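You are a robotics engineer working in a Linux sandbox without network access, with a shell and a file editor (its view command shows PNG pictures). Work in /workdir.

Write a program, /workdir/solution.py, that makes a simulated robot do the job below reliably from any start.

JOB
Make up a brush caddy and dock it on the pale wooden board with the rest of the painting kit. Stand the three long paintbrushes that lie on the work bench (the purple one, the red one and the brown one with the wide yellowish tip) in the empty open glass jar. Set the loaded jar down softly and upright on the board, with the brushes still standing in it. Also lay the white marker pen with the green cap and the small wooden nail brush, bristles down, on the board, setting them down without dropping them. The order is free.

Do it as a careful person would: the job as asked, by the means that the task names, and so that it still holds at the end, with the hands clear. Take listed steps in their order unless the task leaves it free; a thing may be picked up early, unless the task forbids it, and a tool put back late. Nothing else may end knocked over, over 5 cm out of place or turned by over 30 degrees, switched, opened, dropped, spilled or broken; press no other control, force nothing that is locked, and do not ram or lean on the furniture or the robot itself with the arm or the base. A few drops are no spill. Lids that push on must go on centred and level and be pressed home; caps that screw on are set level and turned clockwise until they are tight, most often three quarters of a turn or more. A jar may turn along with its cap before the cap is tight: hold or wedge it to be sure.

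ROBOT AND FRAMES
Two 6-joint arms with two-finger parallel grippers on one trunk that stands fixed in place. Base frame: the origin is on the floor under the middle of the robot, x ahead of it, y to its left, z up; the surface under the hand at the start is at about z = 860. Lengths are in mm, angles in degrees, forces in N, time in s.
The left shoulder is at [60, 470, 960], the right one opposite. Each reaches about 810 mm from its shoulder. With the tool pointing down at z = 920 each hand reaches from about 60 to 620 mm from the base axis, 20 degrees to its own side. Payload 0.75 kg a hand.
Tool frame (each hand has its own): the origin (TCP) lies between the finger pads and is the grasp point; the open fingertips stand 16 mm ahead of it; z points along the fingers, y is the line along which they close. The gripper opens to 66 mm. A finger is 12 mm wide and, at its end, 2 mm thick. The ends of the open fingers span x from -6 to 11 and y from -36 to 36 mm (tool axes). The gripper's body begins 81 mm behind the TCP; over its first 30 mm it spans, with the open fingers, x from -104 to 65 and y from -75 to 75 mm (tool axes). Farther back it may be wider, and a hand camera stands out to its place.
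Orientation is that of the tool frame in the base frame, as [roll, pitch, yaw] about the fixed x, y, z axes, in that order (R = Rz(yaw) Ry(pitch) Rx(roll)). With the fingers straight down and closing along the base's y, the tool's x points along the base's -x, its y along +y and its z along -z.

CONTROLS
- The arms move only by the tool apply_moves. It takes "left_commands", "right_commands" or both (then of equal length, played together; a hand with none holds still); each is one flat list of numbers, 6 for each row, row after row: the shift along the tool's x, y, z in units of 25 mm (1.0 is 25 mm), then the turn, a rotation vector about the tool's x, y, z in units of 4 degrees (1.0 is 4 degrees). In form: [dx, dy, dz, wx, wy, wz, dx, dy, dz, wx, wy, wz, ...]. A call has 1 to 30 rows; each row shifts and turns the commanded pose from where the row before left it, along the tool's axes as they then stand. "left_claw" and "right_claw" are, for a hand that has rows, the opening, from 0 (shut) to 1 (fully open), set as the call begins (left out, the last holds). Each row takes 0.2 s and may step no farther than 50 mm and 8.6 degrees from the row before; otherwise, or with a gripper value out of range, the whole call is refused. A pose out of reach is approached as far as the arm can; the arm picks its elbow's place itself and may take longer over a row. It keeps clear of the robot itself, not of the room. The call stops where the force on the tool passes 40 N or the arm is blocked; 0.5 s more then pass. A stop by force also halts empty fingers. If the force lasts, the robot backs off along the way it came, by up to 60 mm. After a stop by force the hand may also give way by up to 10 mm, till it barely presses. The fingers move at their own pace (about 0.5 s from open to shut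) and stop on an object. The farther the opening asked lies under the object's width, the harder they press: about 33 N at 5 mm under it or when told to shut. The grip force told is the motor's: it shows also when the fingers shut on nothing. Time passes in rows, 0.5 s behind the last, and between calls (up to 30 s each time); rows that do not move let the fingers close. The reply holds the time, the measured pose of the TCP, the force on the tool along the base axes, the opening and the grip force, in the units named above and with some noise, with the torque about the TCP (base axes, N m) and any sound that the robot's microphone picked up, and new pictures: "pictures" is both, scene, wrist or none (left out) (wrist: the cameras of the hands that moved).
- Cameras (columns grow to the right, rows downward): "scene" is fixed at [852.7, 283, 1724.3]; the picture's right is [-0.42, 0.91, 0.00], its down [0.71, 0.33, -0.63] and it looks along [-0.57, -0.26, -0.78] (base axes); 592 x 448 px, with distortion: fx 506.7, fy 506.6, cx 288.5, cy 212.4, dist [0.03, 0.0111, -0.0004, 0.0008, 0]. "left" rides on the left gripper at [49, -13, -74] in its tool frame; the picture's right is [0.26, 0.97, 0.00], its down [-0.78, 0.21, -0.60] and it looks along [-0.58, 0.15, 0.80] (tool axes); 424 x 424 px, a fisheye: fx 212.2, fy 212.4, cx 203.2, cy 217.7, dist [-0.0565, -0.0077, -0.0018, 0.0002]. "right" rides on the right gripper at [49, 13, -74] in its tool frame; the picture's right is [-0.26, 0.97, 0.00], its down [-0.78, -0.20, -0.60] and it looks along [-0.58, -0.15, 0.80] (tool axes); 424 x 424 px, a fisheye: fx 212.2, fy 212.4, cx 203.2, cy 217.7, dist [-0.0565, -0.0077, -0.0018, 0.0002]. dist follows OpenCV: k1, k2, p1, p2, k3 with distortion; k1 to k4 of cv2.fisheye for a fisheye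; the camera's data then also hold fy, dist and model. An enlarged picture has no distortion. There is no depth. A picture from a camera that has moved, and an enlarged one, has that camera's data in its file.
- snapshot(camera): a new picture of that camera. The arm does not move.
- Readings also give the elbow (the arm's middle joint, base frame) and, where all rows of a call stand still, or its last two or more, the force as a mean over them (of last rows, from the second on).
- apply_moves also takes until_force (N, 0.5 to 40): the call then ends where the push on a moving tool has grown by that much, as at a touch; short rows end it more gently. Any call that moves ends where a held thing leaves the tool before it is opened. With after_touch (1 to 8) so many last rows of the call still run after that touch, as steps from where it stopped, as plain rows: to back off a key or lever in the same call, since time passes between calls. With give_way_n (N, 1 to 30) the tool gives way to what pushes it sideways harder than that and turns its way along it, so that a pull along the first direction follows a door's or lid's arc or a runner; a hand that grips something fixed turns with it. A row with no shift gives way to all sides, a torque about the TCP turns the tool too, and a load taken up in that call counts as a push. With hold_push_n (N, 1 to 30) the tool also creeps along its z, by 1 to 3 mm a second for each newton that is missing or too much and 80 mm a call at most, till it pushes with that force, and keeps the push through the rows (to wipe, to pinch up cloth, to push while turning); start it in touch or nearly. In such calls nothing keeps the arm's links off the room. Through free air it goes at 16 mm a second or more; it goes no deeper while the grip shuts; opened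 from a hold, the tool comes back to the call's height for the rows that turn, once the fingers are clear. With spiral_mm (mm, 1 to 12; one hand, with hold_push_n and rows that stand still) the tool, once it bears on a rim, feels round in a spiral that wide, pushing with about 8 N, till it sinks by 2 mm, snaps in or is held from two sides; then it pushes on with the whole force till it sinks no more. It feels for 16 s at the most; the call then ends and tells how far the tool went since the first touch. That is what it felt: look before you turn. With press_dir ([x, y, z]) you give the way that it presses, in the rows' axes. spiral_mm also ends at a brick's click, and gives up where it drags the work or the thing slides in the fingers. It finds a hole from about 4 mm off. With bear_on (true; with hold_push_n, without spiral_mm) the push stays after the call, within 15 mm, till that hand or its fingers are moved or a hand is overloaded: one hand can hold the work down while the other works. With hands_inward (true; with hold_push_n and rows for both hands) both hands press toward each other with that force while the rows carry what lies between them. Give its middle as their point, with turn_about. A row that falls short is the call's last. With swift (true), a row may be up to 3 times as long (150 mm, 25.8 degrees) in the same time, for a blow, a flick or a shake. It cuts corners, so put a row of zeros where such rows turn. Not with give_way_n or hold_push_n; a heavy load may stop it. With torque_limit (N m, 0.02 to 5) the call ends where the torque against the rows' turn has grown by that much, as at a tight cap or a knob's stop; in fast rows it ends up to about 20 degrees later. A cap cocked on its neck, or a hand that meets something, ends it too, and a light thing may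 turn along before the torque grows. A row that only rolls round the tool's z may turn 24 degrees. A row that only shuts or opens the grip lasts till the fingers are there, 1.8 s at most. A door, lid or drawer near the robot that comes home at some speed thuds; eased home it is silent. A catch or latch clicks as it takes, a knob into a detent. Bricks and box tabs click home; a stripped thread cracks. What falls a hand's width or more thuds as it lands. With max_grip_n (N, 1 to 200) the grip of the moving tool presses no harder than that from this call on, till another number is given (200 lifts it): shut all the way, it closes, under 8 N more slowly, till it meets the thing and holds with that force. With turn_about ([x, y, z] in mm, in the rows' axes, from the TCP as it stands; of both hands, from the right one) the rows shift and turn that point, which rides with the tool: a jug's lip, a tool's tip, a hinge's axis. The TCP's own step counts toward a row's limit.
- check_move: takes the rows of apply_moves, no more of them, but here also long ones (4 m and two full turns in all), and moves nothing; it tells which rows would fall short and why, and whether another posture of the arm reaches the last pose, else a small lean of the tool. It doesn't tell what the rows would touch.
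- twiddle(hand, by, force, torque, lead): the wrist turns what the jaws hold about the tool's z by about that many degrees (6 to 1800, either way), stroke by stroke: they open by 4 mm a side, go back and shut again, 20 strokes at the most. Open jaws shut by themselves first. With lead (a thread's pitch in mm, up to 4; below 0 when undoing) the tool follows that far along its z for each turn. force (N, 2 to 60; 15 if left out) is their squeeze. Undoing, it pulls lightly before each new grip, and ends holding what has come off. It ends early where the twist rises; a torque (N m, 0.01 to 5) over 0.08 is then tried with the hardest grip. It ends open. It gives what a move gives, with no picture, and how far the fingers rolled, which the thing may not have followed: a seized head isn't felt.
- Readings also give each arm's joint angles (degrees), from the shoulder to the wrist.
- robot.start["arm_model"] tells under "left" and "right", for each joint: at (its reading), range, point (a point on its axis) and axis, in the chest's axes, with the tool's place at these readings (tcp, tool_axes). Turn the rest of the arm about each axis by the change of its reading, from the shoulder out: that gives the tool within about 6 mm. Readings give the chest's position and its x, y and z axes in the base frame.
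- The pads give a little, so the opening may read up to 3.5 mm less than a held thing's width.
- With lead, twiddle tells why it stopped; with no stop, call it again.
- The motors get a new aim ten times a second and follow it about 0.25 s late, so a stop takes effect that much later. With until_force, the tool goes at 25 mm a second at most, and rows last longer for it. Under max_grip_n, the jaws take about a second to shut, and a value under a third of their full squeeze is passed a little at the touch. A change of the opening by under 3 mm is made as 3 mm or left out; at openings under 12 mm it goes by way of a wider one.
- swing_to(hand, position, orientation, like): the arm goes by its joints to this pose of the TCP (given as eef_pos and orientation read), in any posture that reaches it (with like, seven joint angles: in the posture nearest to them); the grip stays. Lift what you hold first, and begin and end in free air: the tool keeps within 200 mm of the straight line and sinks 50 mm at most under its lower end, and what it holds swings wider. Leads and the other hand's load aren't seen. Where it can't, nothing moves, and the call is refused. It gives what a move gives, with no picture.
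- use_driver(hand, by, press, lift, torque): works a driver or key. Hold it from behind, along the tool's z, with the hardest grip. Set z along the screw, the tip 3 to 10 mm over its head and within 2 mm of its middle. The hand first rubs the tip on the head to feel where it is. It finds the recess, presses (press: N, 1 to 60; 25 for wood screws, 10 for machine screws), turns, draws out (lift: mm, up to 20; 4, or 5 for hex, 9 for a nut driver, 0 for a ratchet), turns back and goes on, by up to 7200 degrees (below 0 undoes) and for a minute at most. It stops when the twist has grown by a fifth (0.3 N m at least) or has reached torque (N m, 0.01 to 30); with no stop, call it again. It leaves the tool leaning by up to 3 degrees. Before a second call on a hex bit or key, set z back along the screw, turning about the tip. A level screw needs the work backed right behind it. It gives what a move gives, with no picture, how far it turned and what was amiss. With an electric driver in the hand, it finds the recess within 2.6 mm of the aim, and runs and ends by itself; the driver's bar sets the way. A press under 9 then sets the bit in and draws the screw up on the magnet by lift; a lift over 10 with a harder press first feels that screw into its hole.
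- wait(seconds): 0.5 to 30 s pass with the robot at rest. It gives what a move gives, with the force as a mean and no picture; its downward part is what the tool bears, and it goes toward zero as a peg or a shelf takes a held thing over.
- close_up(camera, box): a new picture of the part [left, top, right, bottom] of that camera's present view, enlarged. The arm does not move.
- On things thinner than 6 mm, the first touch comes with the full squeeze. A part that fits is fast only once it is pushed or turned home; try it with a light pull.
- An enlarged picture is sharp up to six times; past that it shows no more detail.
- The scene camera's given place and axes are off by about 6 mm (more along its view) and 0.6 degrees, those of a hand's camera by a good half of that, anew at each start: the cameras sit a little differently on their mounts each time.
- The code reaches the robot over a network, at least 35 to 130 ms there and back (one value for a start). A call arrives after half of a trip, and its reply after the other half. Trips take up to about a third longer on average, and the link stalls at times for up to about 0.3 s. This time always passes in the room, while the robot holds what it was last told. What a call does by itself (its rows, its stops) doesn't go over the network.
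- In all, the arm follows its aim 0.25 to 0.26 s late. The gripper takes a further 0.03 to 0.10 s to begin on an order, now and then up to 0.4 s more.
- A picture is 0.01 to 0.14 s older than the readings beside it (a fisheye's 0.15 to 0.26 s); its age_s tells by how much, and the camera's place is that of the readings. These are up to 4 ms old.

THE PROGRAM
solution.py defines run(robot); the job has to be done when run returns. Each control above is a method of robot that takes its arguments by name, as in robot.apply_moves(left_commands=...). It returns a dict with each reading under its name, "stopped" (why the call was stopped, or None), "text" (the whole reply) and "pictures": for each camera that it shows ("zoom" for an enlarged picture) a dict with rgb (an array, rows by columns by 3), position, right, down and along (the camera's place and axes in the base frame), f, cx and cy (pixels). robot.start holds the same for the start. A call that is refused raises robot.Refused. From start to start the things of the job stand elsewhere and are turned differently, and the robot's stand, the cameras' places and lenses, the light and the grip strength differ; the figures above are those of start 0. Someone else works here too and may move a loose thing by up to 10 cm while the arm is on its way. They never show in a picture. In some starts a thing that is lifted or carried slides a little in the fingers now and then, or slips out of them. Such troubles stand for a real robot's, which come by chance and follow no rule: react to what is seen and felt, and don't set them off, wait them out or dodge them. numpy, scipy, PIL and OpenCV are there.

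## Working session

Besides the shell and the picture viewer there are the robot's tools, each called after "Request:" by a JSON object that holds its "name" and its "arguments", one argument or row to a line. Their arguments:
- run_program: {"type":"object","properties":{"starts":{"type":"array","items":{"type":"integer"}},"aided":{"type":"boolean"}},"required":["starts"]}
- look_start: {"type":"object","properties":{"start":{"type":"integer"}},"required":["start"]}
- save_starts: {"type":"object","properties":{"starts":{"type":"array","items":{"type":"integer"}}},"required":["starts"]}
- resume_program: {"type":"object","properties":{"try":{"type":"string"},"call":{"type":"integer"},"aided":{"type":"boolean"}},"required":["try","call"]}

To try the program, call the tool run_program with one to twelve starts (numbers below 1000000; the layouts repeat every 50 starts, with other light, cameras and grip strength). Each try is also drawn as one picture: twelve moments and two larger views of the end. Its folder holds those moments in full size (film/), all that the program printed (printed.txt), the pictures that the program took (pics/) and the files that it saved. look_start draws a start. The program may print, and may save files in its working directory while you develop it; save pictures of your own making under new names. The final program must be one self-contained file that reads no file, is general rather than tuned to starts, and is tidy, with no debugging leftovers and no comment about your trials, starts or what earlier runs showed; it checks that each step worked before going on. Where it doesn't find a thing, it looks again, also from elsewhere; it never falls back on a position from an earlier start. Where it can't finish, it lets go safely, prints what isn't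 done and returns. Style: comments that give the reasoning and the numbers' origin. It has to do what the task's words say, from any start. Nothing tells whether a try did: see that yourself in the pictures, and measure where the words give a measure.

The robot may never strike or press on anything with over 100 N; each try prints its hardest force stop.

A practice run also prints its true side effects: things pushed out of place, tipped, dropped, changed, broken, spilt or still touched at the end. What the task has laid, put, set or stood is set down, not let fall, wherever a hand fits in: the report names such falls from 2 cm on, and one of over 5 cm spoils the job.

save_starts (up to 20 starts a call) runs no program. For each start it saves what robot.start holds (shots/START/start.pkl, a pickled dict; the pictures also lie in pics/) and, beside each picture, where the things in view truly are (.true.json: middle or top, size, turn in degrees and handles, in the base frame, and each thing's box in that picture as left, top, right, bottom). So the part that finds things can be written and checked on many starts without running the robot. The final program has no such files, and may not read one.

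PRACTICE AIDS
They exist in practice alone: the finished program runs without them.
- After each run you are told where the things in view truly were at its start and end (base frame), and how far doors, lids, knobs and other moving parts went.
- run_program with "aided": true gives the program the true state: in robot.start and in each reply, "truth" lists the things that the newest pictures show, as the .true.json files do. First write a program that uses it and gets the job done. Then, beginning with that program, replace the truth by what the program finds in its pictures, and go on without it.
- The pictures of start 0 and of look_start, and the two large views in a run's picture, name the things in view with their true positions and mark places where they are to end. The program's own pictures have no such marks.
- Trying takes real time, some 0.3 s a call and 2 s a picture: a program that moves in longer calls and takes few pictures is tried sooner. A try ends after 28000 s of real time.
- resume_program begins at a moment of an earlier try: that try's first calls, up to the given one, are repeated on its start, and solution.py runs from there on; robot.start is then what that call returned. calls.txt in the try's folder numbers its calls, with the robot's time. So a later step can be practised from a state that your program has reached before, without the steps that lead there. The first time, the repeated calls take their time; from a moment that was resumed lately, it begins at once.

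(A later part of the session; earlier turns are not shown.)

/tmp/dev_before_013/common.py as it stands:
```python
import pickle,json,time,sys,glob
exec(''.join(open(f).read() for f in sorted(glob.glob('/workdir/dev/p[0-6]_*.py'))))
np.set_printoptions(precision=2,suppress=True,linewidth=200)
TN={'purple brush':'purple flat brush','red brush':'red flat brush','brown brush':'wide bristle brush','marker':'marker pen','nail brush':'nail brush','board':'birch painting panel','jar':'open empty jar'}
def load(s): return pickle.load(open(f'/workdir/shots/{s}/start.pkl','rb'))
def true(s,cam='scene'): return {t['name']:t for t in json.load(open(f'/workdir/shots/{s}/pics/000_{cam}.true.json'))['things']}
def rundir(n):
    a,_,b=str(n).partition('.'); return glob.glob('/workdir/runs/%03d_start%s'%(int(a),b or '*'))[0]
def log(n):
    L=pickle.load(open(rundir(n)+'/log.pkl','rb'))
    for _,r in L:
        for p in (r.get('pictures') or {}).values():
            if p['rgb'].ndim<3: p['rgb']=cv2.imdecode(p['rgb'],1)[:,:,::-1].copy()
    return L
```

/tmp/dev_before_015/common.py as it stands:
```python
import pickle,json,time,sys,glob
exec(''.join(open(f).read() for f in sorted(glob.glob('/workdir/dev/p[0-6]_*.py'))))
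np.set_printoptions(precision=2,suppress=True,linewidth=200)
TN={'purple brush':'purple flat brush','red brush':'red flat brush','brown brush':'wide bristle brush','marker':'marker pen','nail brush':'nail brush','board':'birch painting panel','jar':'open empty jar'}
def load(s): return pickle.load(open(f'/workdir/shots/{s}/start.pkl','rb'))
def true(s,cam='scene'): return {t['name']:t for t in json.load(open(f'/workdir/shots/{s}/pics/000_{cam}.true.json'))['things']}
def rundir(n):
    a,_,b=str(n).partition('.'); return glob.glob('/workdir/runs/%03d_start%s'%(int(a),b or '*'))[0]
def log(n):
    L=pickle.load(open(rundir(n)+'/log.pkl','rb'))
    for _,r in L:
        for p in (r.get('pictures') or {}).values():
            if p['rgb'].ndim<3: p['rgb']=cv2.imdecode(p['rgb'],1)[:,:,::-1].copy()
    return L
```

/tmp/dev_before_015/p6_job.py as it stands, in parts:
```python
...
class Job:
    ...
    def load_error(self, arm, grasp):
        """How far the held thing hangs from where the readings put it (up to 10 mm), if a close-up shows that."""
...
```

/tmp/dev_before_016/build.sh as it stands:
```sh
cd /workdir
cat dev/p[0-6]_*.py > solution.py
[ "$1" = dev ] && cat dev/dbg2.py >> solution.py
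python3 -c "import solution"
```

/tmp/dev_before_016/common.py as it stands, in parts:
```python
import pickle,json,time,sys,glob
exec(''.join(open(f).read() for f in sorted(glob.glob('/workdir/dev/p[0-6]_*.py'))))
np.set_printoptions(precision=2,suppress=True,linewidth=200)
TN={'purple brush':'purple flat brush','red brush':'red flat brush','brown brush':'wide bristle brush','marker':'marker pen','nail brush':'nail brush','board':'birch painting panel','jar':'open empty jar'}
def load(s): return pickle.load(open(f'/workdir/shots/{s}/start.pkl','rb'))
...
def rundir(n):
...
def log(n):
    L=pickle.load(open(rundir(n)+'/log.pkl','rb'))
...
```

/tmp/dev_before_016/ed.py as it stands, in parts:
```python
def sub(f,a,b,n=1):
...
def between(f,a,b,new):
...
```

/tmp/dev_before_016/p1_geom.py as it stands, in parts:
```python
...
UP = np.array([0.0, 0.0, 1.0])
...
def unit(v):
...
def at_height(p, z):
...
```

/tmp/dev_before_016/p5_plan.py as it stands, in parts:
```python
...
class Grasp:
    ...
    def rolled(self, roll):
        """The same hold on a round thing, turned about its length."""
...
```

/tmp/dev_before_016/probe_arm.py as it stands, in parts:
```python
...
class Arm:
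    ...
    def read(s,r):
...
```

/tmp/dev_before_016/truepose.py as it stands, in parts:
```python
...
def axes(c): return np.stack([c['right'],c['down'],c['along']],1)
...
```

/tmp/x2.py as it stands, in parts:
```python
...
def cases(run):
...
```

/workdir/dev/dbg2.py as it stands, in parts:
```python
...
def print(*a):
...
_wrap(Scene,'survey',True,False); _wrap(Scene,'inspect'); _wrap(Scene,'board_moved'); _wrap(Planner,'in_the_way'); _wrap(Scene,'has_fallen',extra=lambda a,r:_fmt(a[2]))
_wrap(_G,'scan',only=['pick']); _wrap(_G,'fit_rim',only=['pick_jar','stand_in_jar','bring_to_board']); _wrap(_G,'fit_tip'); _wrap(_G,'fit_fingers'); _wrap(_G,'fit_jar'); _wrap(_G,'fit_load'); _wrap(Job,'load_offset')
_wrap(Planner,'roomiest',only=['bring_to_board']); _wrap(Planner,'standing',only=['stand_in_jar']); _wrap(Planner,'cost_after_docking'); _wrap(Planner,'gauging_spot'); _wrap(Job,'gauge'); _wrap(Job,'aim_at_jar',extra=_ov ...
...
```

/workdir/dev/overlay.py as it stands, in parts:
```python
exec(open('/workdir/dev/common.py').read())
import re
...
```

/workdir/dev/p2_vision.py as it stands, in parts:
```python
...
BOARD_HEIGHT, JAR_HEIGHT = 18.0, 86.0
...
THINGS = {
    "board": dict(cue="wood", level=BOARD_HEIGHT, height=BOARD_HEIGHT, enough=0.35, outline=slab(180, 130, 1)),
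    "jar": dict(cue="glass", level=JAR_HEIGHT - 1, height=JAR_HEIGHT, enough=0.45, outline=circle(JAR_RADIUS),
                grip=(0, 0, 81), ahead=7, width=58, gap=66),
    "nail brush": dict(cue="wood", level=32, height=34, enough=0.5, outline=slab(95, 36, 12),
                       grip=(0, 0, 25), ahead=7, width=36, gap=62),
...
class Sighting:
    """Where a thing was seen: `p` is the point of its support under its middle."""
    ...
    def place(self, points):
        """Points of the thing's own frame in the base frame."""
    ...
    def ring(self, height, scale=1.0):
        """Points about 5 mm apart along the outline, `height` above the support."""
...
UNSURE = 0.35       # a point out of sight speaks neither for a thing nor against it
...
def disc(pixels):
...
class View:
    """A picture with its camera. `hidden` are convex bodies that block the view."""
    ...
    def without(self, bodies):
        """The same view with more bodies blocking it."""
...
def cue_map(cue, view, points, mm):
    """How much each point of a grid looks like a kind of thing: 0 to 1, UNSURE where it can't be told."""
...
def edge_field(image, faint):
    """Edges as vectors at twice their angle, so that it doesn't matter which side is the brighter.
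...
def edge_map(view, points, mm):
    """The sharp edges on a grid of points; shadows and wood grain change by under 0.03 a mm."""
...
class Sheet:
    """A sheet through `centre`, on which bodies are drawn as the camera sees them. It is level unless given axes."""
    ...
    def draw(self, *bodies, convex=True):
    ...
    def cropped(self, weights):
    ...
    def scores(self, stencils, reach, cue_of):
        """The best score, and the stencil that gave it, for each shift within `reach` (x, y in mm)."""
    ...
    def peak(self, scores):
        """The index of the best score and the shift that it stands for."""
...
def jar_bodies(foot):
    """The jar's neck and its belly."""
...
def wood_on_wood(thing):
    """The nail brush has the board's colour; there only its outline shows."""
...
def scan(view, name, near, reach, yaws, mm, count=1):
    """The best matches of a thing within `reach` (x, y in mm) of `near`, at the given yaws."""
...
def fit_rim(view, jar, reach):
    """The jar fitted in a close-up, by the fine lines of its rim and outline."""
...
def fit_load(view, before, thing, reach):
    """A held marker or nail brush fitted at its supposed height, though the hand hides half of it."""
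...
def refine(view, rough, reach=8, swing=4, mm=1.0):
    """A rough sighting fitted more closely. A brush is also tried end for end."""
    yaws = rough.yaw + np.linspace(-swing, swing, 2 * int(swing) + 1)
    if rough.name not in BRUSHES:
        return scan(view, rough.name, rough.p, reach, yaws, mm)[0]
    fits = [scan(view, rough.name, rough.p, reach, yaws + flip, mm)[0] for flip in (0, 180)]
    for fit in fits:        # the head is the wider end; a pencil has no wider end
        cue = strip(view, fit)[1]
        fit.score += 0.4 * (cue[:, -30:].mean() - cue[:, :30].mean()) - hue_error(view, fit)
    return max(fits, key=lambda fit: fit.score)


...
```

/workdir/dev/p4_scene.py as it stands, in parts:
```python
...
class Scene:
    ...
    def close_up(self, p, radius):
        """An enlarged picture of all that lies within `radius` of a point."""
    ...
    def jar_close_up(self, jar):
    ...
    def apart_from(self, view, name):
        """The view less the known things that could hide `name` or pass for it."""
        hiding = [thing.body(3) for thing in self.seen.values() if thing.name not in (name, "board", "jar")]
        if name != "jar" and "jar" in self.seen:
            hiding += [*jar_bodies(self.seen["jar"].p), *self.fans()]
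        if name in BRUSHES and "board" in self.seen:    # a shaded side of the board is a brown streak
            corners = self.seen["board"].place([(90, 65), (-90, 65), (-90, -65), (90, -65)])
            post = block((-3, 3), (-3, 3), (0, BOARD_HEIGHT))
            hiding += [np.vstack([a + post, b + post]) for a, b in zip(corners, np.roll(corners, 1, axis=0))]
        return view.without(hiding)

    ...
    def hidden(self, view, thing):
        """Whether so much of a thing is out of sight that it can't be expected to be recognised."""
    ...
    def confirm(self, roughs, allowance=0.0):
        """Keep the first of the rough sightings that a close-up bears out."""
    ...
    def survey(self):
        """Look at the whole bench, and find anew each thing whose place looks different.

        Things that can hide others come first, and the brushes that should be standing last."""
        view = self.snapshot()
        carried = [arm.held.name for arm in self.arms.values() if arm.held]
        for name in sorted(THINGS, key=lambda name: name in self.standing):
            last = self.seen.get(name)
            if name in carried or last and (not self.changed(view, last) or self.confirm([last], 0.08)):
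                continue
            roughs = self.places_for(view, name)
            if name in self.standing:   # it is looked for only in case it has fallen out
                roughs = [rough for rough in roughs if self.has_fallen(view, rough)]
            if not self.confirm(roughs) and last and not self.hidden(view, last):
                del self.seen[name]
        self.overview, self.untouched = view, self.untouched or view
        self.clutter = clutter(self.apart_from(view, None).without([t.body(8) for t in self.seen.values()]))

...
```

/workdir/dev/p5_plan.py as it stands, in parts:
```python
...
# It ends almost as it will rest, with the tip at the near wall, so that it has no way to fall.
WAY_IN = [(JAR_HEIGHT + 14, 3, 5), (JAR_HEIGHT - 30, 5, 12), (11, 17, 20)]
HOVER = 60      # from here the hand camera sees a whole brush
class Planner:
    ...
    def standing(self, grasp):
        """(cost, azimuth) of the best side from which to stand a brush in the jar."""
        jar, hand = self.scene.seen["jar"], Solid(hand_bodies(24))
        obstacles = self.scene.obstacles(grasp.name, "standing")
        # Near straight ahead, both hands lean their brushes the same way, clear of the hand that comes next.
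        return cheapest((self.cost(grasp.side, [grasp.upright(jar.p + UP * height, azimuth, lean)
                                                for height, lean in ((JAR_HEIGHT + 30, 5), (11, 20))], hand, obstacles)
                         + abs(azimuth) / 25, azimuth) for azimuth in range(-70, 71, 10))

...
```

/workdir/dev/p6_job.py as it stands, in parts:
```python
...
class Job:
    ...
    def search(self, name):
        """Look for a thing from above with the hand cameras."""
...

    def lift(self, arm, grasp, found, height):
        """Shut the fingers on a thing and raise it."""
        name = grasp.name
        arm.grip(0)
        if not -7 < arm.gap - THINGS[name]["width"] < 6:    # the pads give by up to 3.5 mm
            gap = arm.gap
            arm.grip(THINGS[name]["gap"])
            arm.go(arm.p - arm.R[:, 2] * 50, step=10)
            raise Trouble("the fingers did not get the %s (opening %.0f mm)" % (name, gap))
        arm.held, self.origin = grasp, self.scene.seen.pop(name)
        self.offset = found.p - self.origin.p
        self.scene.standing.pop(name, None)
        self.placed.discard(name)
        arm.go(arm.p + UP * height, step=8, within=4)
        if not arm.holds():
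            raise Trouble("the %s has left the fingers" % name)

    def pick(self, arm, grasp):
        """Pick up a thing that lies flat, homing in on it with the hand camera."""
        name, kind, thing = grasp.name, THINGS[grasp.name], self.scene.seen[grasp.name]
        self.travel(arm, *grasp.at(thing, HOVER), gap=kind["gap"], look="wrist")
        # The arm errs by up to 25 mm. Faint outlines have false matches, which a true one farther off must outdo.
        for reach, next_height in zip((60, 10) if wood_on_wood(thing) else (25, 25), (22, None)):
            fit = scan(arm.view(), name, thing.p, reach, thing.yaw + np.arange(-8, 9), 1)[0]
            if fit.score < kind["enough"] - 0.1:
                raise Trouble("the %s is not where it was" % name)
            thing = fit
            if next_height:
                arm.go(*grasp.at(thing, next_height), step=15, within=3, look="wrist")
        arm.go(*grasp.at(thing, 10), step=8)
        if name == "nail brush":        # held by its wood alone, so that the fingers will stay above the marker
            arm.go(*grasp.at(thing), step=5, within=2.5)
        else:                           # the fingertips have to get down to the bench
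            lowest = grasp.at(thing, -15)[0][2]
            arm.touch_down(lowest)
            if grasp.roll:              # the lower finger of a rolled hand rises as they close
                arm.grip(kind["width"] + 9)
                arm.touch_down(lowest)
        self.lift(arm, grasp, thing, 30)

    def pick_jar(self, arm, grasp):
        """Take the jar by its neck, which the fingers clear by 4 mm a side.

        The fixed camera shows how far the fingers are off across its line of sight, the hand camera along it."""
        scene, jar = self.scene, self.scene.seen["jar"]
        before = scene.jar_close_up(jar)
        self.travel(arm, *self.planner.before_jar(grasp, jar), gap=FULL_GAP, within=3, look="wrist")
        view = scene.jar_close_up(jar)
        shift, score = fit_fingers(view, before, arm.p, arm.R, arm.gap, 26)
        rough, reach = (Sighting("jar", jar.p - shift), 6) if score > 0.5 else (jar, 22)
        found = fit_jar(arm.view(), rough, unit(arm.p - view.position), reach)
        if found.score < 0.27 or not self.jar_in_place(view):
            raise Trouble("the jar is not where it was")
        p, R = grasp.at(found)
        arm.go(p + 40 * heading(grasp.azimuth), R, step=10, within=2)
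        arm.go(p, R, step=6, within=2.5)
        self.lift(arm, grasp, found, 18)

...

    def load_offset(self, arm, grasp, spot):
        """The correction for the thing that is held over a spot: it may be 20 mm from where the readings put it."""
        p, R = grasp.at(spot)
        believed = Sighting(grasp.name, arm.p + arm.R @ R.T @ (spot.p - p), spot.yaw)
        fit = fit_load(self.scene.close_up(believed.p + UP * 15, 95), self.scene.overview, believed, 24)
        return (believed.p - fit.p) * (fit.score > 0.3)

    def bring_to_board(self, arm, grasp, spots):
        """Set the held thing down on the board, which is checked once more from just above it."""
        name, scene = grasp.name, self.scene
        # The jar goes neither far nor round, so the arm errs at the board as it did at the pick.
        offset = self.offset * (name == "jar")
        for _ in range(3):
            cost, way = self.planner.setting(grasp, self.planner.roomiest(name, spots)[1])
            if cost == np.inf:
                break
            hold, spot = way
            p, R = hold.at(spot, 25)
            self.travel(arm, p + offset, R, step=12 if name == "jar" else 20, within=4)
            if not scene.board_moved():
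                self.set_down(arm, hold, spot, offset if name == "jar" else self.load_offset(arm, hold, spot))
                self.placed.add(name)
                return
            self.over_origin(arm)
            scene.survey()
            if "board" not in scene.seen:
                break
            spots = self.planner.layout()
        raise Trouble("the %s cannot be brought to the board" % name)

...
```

View /workdir/view/a.png

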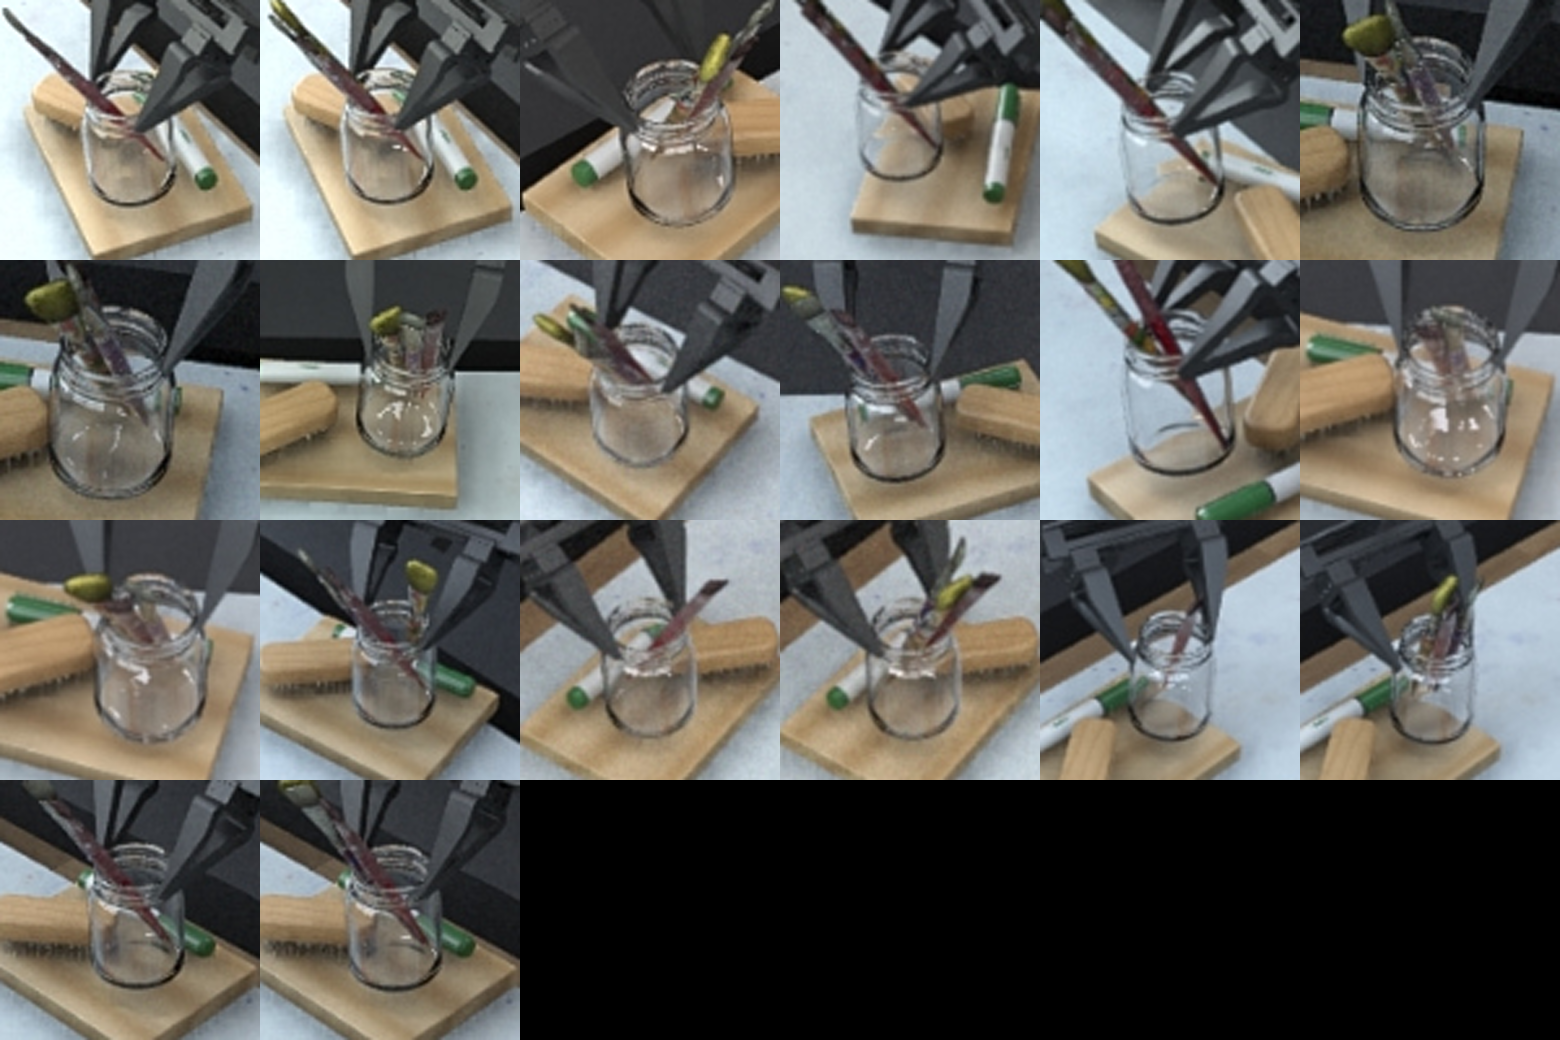

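```bash
cd /workdir && python3 dev/overlay.py 2 16.19:61 && cat > /tmp/x6.py <<'E'
exec(open('/tmp/x2.py').read().split("if __name__")[0])
out={}
for run in sys.argv[1:]:
    for L,i,g,spot,b,t,txt in cases(run):
        if g.name=='jar' or not t: continue
        k=max(k for k in range(i) if L[k][0]=='pick' and L[k][1]['call'][1].get(g.side+'_claw')==0)
        def pose(r): return np.array(r[g.side+'_eef_pos']),Rotation.from_euler('xyz',r[g.side+'_orientation'],degrees=True).as_matrix()
        p0,R0=pose(L[k][1]); roll=int(re.findall(r'pick +<\w+ %s az\S+ t\S+ r(\S+)>'%g.name,txt)[0])
        g0=g.rolled(roll); z0=p0[2]-(R0@g0.axes.T@g0.place)[2]; off=z0-(860 if z0<872 else 878)
        d=t['centre'][2]-THINGS[g.name]['height']/2-b[2]
        out.setdefault(g.name,[]).append((d,d+off))
for n,v in out.items(): print(n,np.array(v).T.round(0),sep='\n')
E
python3 /tmp/x6.py 16.14 16.16 16.18 16.19 16.20 16.21 16.22 16.23 15.1 15.2 15.6 15.13 15.15 15.17
```

```text
marker
[[-1. -4.  1. -0. -3.  1.]
 [-0.  3.  1. -0. -0.  1.]]
nail brush
[[ 0. -1.  2.  8.  1.  1.  1.]
 [-1. -1. -1.  7.  1. -0. -2.]]
```

View /workdir/view/a.png

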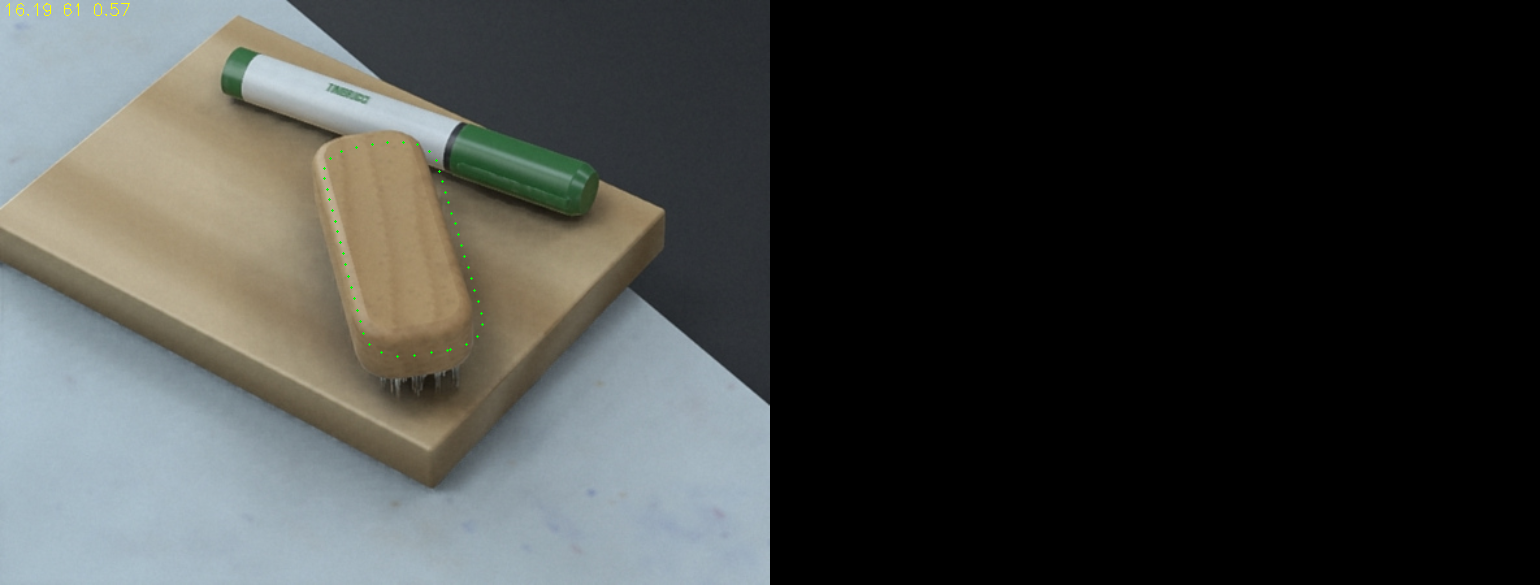

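```bash
cd /workdir && cat > /tmp/x7.py <<'E'
exec(open('/workdir/dev/common.py').read())
import re,os
def aim_of(L,txt):
    sw=[]
    for m in list(re.finditer(r'^ +(\d+) fit_fingers -> \[(.*?)\] (\S+)',txt,re.M))[:2]:
        i=int(m.group(1)); side='left' if not sw and i<8 else 'right'
        r=[L[k][1] for k in range(i+1) if 'left_eef_pos' in L[k][1]][-1]
        ray=np.array(r[side+'_eef_pos'])-L[i][1]['pictures']['zoom']['position']
        if float(m.group(3))>0.5: sw.append(np.cross(unit(ray+np.array(m.group(2).split(),float)),unit(ray)))
    return Rotation.from_rotvec(np.mean(sw,0)).as_matrix()
def aimed(p,aim): return View(dict(p,**{a:aim@p[a] for a in('right','down','along')}))
def truth_at(L,i):
    T={}
    for k in range(i+1):
        for t in L[k][1].get('truth') or []: T[t['name']]=t
    return T
if __name__=='__main__':
  C=[]
  for d in sorted(glob.glob('/workdir/runs/01[4-9]_*')):
    run='%d.%s'%(int(d[14:17]),d.split('start')[1]); txt=open(d+'/trace.txt').read(); L=log(run); aim=aim_of(L,txt)
    bias=np.append(np.array(re.search(r'inspect -> <board .*?err \[(.*?)\]',txt).group(1).split(),float),0)
    for m in re.finditer(r'^ +(\d+) inspect -> <nail brush \[(.*?)878. *\]',txt,re.M):
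        i=int(m.group(1)); T=truth_at(L,i); t=T['nail brush']
        if np.linalg.norm(np.array(m.group(2).split(),float)-t['centre'][:2])>30 or t['tilt']>10: continue
        S={n:Sighting(n,at_height(T[TN[n]]['centre'],878 if T[TN[n]]['centre'][2]-THINGS[n]['height']/2>870 else 860)+bias,T[TN[n]]['yaw']) for n in('nail brush','marker','jar','board')}
        C.append((run,i,aimed(L[i][1]['pictures']['zoom'],aim),S))
  pickle.dump([(r,i,v.camera,{n:(s.p,s.yaw) for n,s in S.items()}) for r,i,v,S in C],open('/tmp/wow.pkl','wb')); print(len(C))
E
python3 /tmp/x7.py; cat > /tmp/x8.py <<'E'
exec(open('/workdir/dev/common.py').read())
C=pickle.load(open('/tmp/wow.pkl','rb'))
def scan2(view,near,reach,yaws,mm,wood,heights):
    sheet=Sheet(view,near+UP*32,125,mm); st=[]
    for y in yaws:
        s=Sighting('nail brush',near,y); o=THINGS['nail brush']['outline']
        body=sheet.draw(np.vstack([s.place(o*k)+UP*h for h,k in heights])); f=edge_field(body,0.25); f=1.5*f/np.linalg.norm(f,axis=-1).sum()
        inner=body&~cv2.erode(body,disc(17/mm))
        st.append(sheet.cropped(np.dstack([wood*inner/inner.sum(),f])))
    sc,w=sheet.scores(st,reach,lambda p:np.dstack([np.minimum(cue_map('wood',view,p,mm)/UNSURE,1)-1,edge_map(view,p,mm)]))
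    at,shift=sheet.peak(sc); v,u=np.indices(sc.shape); far=np.hypot(v-at[0],u-at[1])*mm>9
    return Sighting('nail brush',near+shift,yaws[w[at]],sc[at]),sc[far].max()
H=[(16,1),(32,1)]
for label,mask,wood,hs in(('mask',1,0,H),('nomask',0,0,H),('nomask+wood',0,1,H),('14-33',0,1,[(14,0.97),(16,1),(30,1),(34,0.9)])):
    E=[]
    for run,i,cam,S in C:
        S={n:Sighting(n,*a) for n,a in S.items()}; v=View(cam).without(jar_bodies(S['jar'].p))
        if mask: v=v.without([S['marker'].body(3)])
        t=S['nail brush']; f,second=scan2(v,t.p,24,t.yaw+np.arange(-8,9,2),1,wood,hs)
        E.append((np.linalg.norm(f.p-t.p),f.score,f.score-second))
    E=np.array(E); print(label); print(' err',E[:,0].round().astype(int)); print(' score',np.sort(E[:,1])[:8],'margin',np.sort(E[:,2])[:8])
E
python3 /tmp/x8.py
```

```text
26
mask
 err [ 2  2  2  1  1  1  2  1  1  1  1 10  1  1  2  2  1  0  1  0  2 15  3  6  6  0]
 score [0.34 0.36 0.49 0.51 0.53 0.55 0.56 0.56] margin [0.   0.02 0.02 0.03 0.03 0.04 0.04 0.04]
nomask
 err [2 2 2 1 1 1 2 1 1 1 1 1 1 0 2 2 1 1 1 0 2 2 2 4 1 1]
 score [0.41 0.42 0.49 0.57 0.61 0.62 0.63 0.67] margin [0.02 0.03 0.04 0.05 0.05 0.06 0.08 0.11]
nomask+wood
 err [2 2 2 1 1 1 2 1 1 1 1 2 1 0 2 2 8 1 1 0 2 2 8 4 6 1]
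 score [0.39 0.4  0.45 0.49 0.6  0.6  0.61 0.62] margin [0.01 0.03 0.04 0.05 0.06 0.07 0.08 0.1 ]
14-33
 err [ 1  2 18  0  1  3  1  2  2  2  1  0  1  1  1  1  1  2  2  1  1  1  8  4  0 10]
 score [0.35 0.37 0.39 0.41 0.52 0.54 0.57 0.58] margin [0.   0.01 0.03 0.04 0.04 0.04 0.05 0.06]
```

```bash
cd /workdir && cat > /tmp/x9.py <<'E'
import re,glob,sys,numpy as np,collections
D=collections.defaultdict(list)
for d in sorted(sum((glob.glob('/workdir/runs/%s_start*'%a) for a in sys.argv[1:]),[])):
    for m in re.finditer(r'(inspect|scan|fit_load|fit_jar|fit_rim) -> <([a-z ]+) \[(.*?)\] y\S+ s(\S+) err \[(.*?)\]',open(d+'/trace.txt').read()):
        e=np.linalg.norm(np.array(m.group(5).split(),float)); z=float(m.group(3).split()[2])
        n=m.group(2); n='brush' if n in('red brush','purple brush','brown brush') else n
        D[m.group(1),n,'board' if z>870 and m.group(1) in('scan','inspect') else ''].append((float(m.group(4)),e<(45 if m.group(1)=='scan' else 24)))
for k,v in sorted(D.items()):
    t=sorted(s for s,ok in v if ok); f=sorted(s for s,ok in v if not ok)
    print(k,len(t),'true low',t[:5],'false high',f[-4:])
E
python3 /tmp/x9.py 014 015 016
```

```text
('fit_jar', 'jar', '') 25 true low [0.36, 0.36, 0.37, 0.4, 0.41] false high []
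('fit_load', 'marker', '') 8 true low [0.44, 0.49, 0.54, 0.61, 0.65] false high []
('fit_load', 'nail brush', '') 9 true low [0.52, 0.56, 0.57, 0.6, 0.67] false high []
('fit_rim', 'jar', '') 225 true low [0.32, 0.4, 0.41, 0.41, 0.41] false high []
('inspect', 'board', '') 27 true low [0.26, 0.57, 0.58, 0.63, 0.63] false high [0.18, 0.22, 0.26]
('inspect', 'brush', '') 70 true low [0.87, 0.93, 0.95, 0.95, 0.97] false high [0.81, 0.81, 0.96, 0.96]
('inspect', 'brush', 'board') 0 true low [] false high [0.59]
('inspect', 'jar', '') 39 true low [0.52, 0.52, 0.53, 0.55, 0.57] false high [0.0, 0.02, 0.02, 0.54]
('inspect', 'jar', 'board') 30 true low [0.53, 0.54, 0.58, 0.58, 0.58] false high [0.11]
('inspect', 'marker', '') 24 true low [0.53, 0.54, 0.59, 0.63, 0.68] false high [0.19, 0.2, 0.21, 0.34]
('inspect', 'marker', 'board') 24 true low [0.5, 0.51, 0.51, 0.53, 0.55] false high [0.11, 0.12, 0.15, 0.15]
('inspect', 'nail brush', '') 23 true low [0.71, 0.71, 0.77, 0.84, 0.84] false high [0.42, 0.44, 0.44, 0.5]
('inspect', 'nail brush', 'board') 26 true low [0.28, 0.35, 0.47, 0.5, 0.54] false high [0.45, 0.45, 0.46, 0.66]
('scan', 'brush', '') 158 true low [0.14, 0.17, 0.18, 0.18, 0.19] false high [0.48, 0.48, 0.51, 0.63]
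('scan', 'marker', '') 61 true low [0.46, 0.48, 0.5, 0.5, 0.5] false high [0.16]
('scan', 'nail brush', '') 46 true low [0.28, 0.63, 0.66, 0.68, 0.68] false high []
('scan', 'nail brush', 'board') 8 true low [0.47, 0.49, 0.52, 0.54, 0.57] false high [0.6, 0.71]
```

```bash
cd /workdir && grep -E "inspect -> <[a-z]+ brush .* s0\.(81|96)|inspect -> <jar.* s0\.54|inspect -> <nail.*878.* s0\.(66|28|35|47)|scan -> <[a-z]+ brush .* s0\.[1-5]|fit_rim.* s0\.(32|40|41)|inspect -> <board.* s0\.[1-5]" runs/01[456]_*/trace.txt | cut -c6-130 | awk '!/^014/ || NR%1==0' | head -50
```

```text
014_start1/trace.txt:  68 fit_rim -> <jar [543.5 -54.2 860. ] y0 s0.41 err [3.5 5.8] 0> 
014_start1/trace.txt:  80 inspect -> <brown brush [397.5  86.  860. ] y181 s0.96 err [-164.5  149. ] -173> 
014_start1/trace.txt:  185 fit_rim -> <jar [543.5 -54.9 860. ] y0 s0.40 err [3.5 5.1] 0> 
014_start1/trace.txt:  402 scan -> <brown brush [372.5  92.  860. ] y182 s0.51 err [-188.5  159. ] -167> 
014_start1/trace.txt:  415 inspect -> <board [379.5  14.5 860. ] y1 s0.57 err [1.5 3.5] 0> 
014_start1/trace.txt:  417 inspect -> <brown brush [397.5  78.5 860. ] y181 s0.96 err [-163.5  145.5] -168> 
014_start1/trace.txt:  469 fit_rim -> <jar [543.5 -54.9 860. ] y0 s0.32 err [3.5 5.1] 0> 
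014_start1/trace.txt:  507 scan -> <brown brush [372.5  86.5 860. ] y184 s0.48 err [-188.5  153.5] -165> 
014_start1/trace.txt:  548 scan -> <brown brush [372.5  86.5 860. ] y183 s0.47 err [-188.5  153.5] -166> 
014_start1/trace.txt:  553 scan -> <brown brush [376.5  86.5 860. ] y184 s0.47 err [-184.5  153.5] -165> 
014_start1/trace.txt:  558 scan -> <brown brush [372.5  87.5 860. ] y182 s0.48 err [-188.5  154.5] -167> 
014_start11/trace.txt:  64 inspect -> <board [ 363.5 -106.   860. ] y80 s0.58 err [ 0.5 11. ] -1> 
014_start17/trace.txt:  177 inspect -> <brown brush [417.   17.5 860. ] y449 s0.81 err [ 33.  -25.5] 86> 
014_start17/trace.txt:  179 scan -> <brown brush [395.   25.5 860. ] y450 s0.14 err [-29.    5.5] 97> 
014_start17/trace.txt:  186 scan -> <brown brush [426.   42.5 860. ] y449 s0.29 err [59.  17.5] 107> 
014_start17/trace.txt:  191 scan -> <brown brush [426.   37.5 860. ] y448 s0.30 err [59.  12.5] 107> 
014_start17/trace.txt:  196 inspect -> <jar [339.9  64.6 878. ] y0 s0.54 err [12.9  2.6] 0> 
014_start17/trace.txt:  202 scan -> <brown brush [426.   39.5 860. ] y451 s0.31 err [90.  -3.5] 103> 
014_start17/trace.txt:  207 scan -> <brown brush [426.   38.5 860. ] y451 s0.32 err [90.  -4.5] 104> 
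014_start2/trace.txt:  389 scan -> <brown brush [353.  -33.5 860. ] y437 s0.19 err [ 18.  -20.5] 80> 
014_start2/trace.txt:  397 scan -> <brown brush [353.  -33.5 860. ] y437 s0.21 err [ 17.  -24.5] 77> 
014_start2/trace.txt:  405 scan -> <brown brush [353.  -33.5 860. ] y437 s0.18 err [ 20.  -19.5] 82> 
014_start2/trace.txt:  412 scan -> <brown brush [353.  -33.5 860. ] y436 s0.21 err [ 20.  -18.5] 81> 
014_start2/trace.txt:  419 scan -> <brown brush [353.  -33.5 860. ] y436 s0.21 err [ 19.  -18.5] 81> 
014_start6/trace.txt:  248 inspect -> <brown brush [363.   39.5 860. ] y460 s0.81 err [ 30.  -52.5] 64> 
014_start6/trace.txt:  250 scan -> <brown brush [369.   60.5 860. ] y461 s0.37 err [ 24.  -14.5] 69> 
014_start6/trace.txt:  258 scan -> <brown brush [363.   63.5 860. ] y461 s0.18 err [ 3.  31.5] 22> 
014_start6/trace.txt:  263 inspect -> <board [285.5  15.  860. ] y104 s0.26 err [-15.5 -18. ] 4> 
014_start6/trace.txt:  264 inspect -> <board [285.5  14.5 860. ] y104 s0.26 err [-15.5 -18.5] 4> 
014_start6/trace.txt:  265 inspect -> <board [253.5  33.5 860. ] y13 s0.22 err [-47.5   0.5] -87> 
014_start6/trace.txt:  266 inspect -> <board [325.5   5.  860. ] y60 s0.18 err [ 24.5 -28. ] -40> 
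014_start6/trace.txt:  268 inspect -> <jar [333.3  -5.8 860. ] y0 s0.54 err [-10.7 -24.8] 0> 
014_start6/trace.txt:  269 inspect -> <nail brush [324.7 -34.1 878. ] y-36 s0.28 err [ 0.7 -5.1] -13> 
014_start6/trace.txt:  272 inspect -> <nail brush [323.7 -39.8 878. ] y153 s0.35 err [ -0.3 -10.8] -4> 
014_start6/trace.txt:  273 inspect -> <nail brush [258.5  71.5 878. ] y90 s0.66 err [-65.5 100.5] -67> 
014_start6/trace.txt:  281 scan -> <brown brush [366.   46.5 860. ] y461 s0.17 err [ 4.  24.5] 11> 
014_start6/trace.txt:  294 scan -> <brown brush [342.   51.5 860. ] y468 s0.12 err [-27.   36.5] 34> 
014_start6/trace.txt:  302 scan -> <brown brush [343.   49.5 860. ] y468 s0.11 err [-28.   37.5] 38> 
014_start6/trace.txt:  368 inspect -> <nail brush [363.2 -42.2 878. ] y57 s0.28 err [40.2 -2.2] 88> 
015_start13/trace.txt:  204 inspect -> <nail brush [433.4  93.  878. ] y230 s0.47 err [-2.6  9. ] -2> 
015_start14/trace.txt:  61 scan -> <nail brush [307.7 -84.1 878. ] y-65 s0.47 err [-25.3 -19.1] 0> 
015_start14/trace.txt:  62 scan -> <nail brush [330.7 -59.1 878. ] y-71 s0.49 err [-2.3  5.9] -6> 
015_start14/trace.txt:  94 inspect -> <nail brush [338.1 -79.2 878. ] y166 s0.35 err [  8.1 -35.2] 51> 
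015_start14/trace.txt:  136 inspect -> <nail brush [338.7 -78.7 878. ] y166 s0.35 err [  8.7 -34.7] 51> 
015_start15/trace.txt:  221 fit_rim -> <jar [416.5  26.7 878. ] y0 s0.41 err [-2.5  0.7] 0> 
015_start16/trace.txt:  94 scan -> <nail brush [300.7  96.3 878. ] y422 s0.58 err [ -5.3 -13.7] 4> 
015_start16/trace.txt:  95 scan -> <nail brush [300.7  96.3 878. ] y422 s0.54 err [ -5.3 -13.7] 4> 
015_start16/trace.txt:  192 fit_rim -> <jar [473.7  13.5 860. ] y0 s0.41 err [-0.3 -3.5] 0> 
016_start18/trace.txt:  67 inspect -> <nail brush [ 318.1 -138.9  878. ] y-105 s0.81 err [-3.9 -4.9] -3> 
016_start19/trace.txt:  62 scan -> <nail brush [267.9   2.3 878. ] y418 s0.57 err [1.9 1.3] -6> 
```

```bash
cd /workdir && cat > /tmp/e3.py <<'E'
exec(open('/workdir/dev/ed.py').read())
sub('p2_vision.py','''        return scan(view, rough.name, rough.p, reach, yaws, mm)[0]
    fits''','''        fit = scan(view, rough.name, rough.p, reach, yaws, mm)[0]
        if wood_on_wood(fit):   # the marker's edges may pass for its sides, but the marker is not wood
            fit.score -= np.mean(cue_map("wood", view, fit.ring(32, 0.6)[:, None], mm) < 0.2)
        return fit
    fits''')
sub('p4_scene.py','''        hiding = [thing.body(3) for thing in self.seen.values() if thing.name not in (name, "board", "jar")]
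''','''        hiding = []
        if name != "nail brush":        # that one stands taller than all that lies about it
            hiding += [thing.body(3) for thing in self.seen.values() if thing.name not in (name, "board", "jar")]
''')
sub('p4_scene.py','''            if not self.confirm(roughs) and last and not self.hidden(view, last):
''','''            # Off the board the nail brush is plain to see; if it shows nowhere else, it is still there.
            if not self.confirm(roughs) and last and not self.hidden(view, last) and not wood_on_wood(last):
''')
sub('p5_plan.py','(11, 17, 20)]','(11, 19, 16)]')
sub('p5_plan.py','((JAR_HEIGHT + 30, 5), (11, 20))','((JAR_HEIGHT + 30, 5), (11, 16))')
sub('p6_job.py','def lift(self, arm, grasp, found, height)','def lift(self, arm, grasp, height)')
sub('p6_job.py','self.offset = found.p - self.origin.p','self.offset = arm.p - grasp.at(self.origin)[0]')
sub('p6_job.py','self.lift(arm, grasp, thing, 30)','self.lift(arm, grasp, 30)')
sub('p6_job.py','self.lift(arm, grasp, found, 18)','self.lift(arm, grasp, 18)')
between('p6_job.py','    def load_offset','    def bring_to_board','''    def load_error(self, arm, grasp, spot, offset):
        """How far the thing that is held over a spot appears from where it should be: up to 20 mm."""
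        p, R = grasp.at(spot)
        believed = Sighting(grasp.name, arm.p - offset + arm.R @ R.T @ (spot.p - p), spot.yaw)
        if grasp.name == "jar":
            fit = fit_rim(self.scene.jar_close_up(believed), believed, 16)
        else:
            fit = fit_load(self.scene.close_up(believed.p + UP * 15, 95), self.scene.overview, believed, 24)
        return (fit.p - believed.p) * (fit.score > 0.3)

''')
sub('p6_job.py','''        # The jar goes neither far nor round, so the arm errs at the board as it did at the pick.
        offset = self.offset * (name == "jar")
''','''        # The arm errs in height as it did at the pick; sideways only if the hand goes neither far nor round.
        offset = self.offset * (1 if name == "jar" else UP)
''')
sub('p6_job.py','offset if name == "jar" else self.load_offset(arm, hold, spot))','offset - self.load_error(arm, hold, spot, offset))')
sub('dbg2.py',"'load_offset'","'load_error'")
E
python3 /tmp/e3.py && sh dev/build.sh dev
```

```text
(no output)
```

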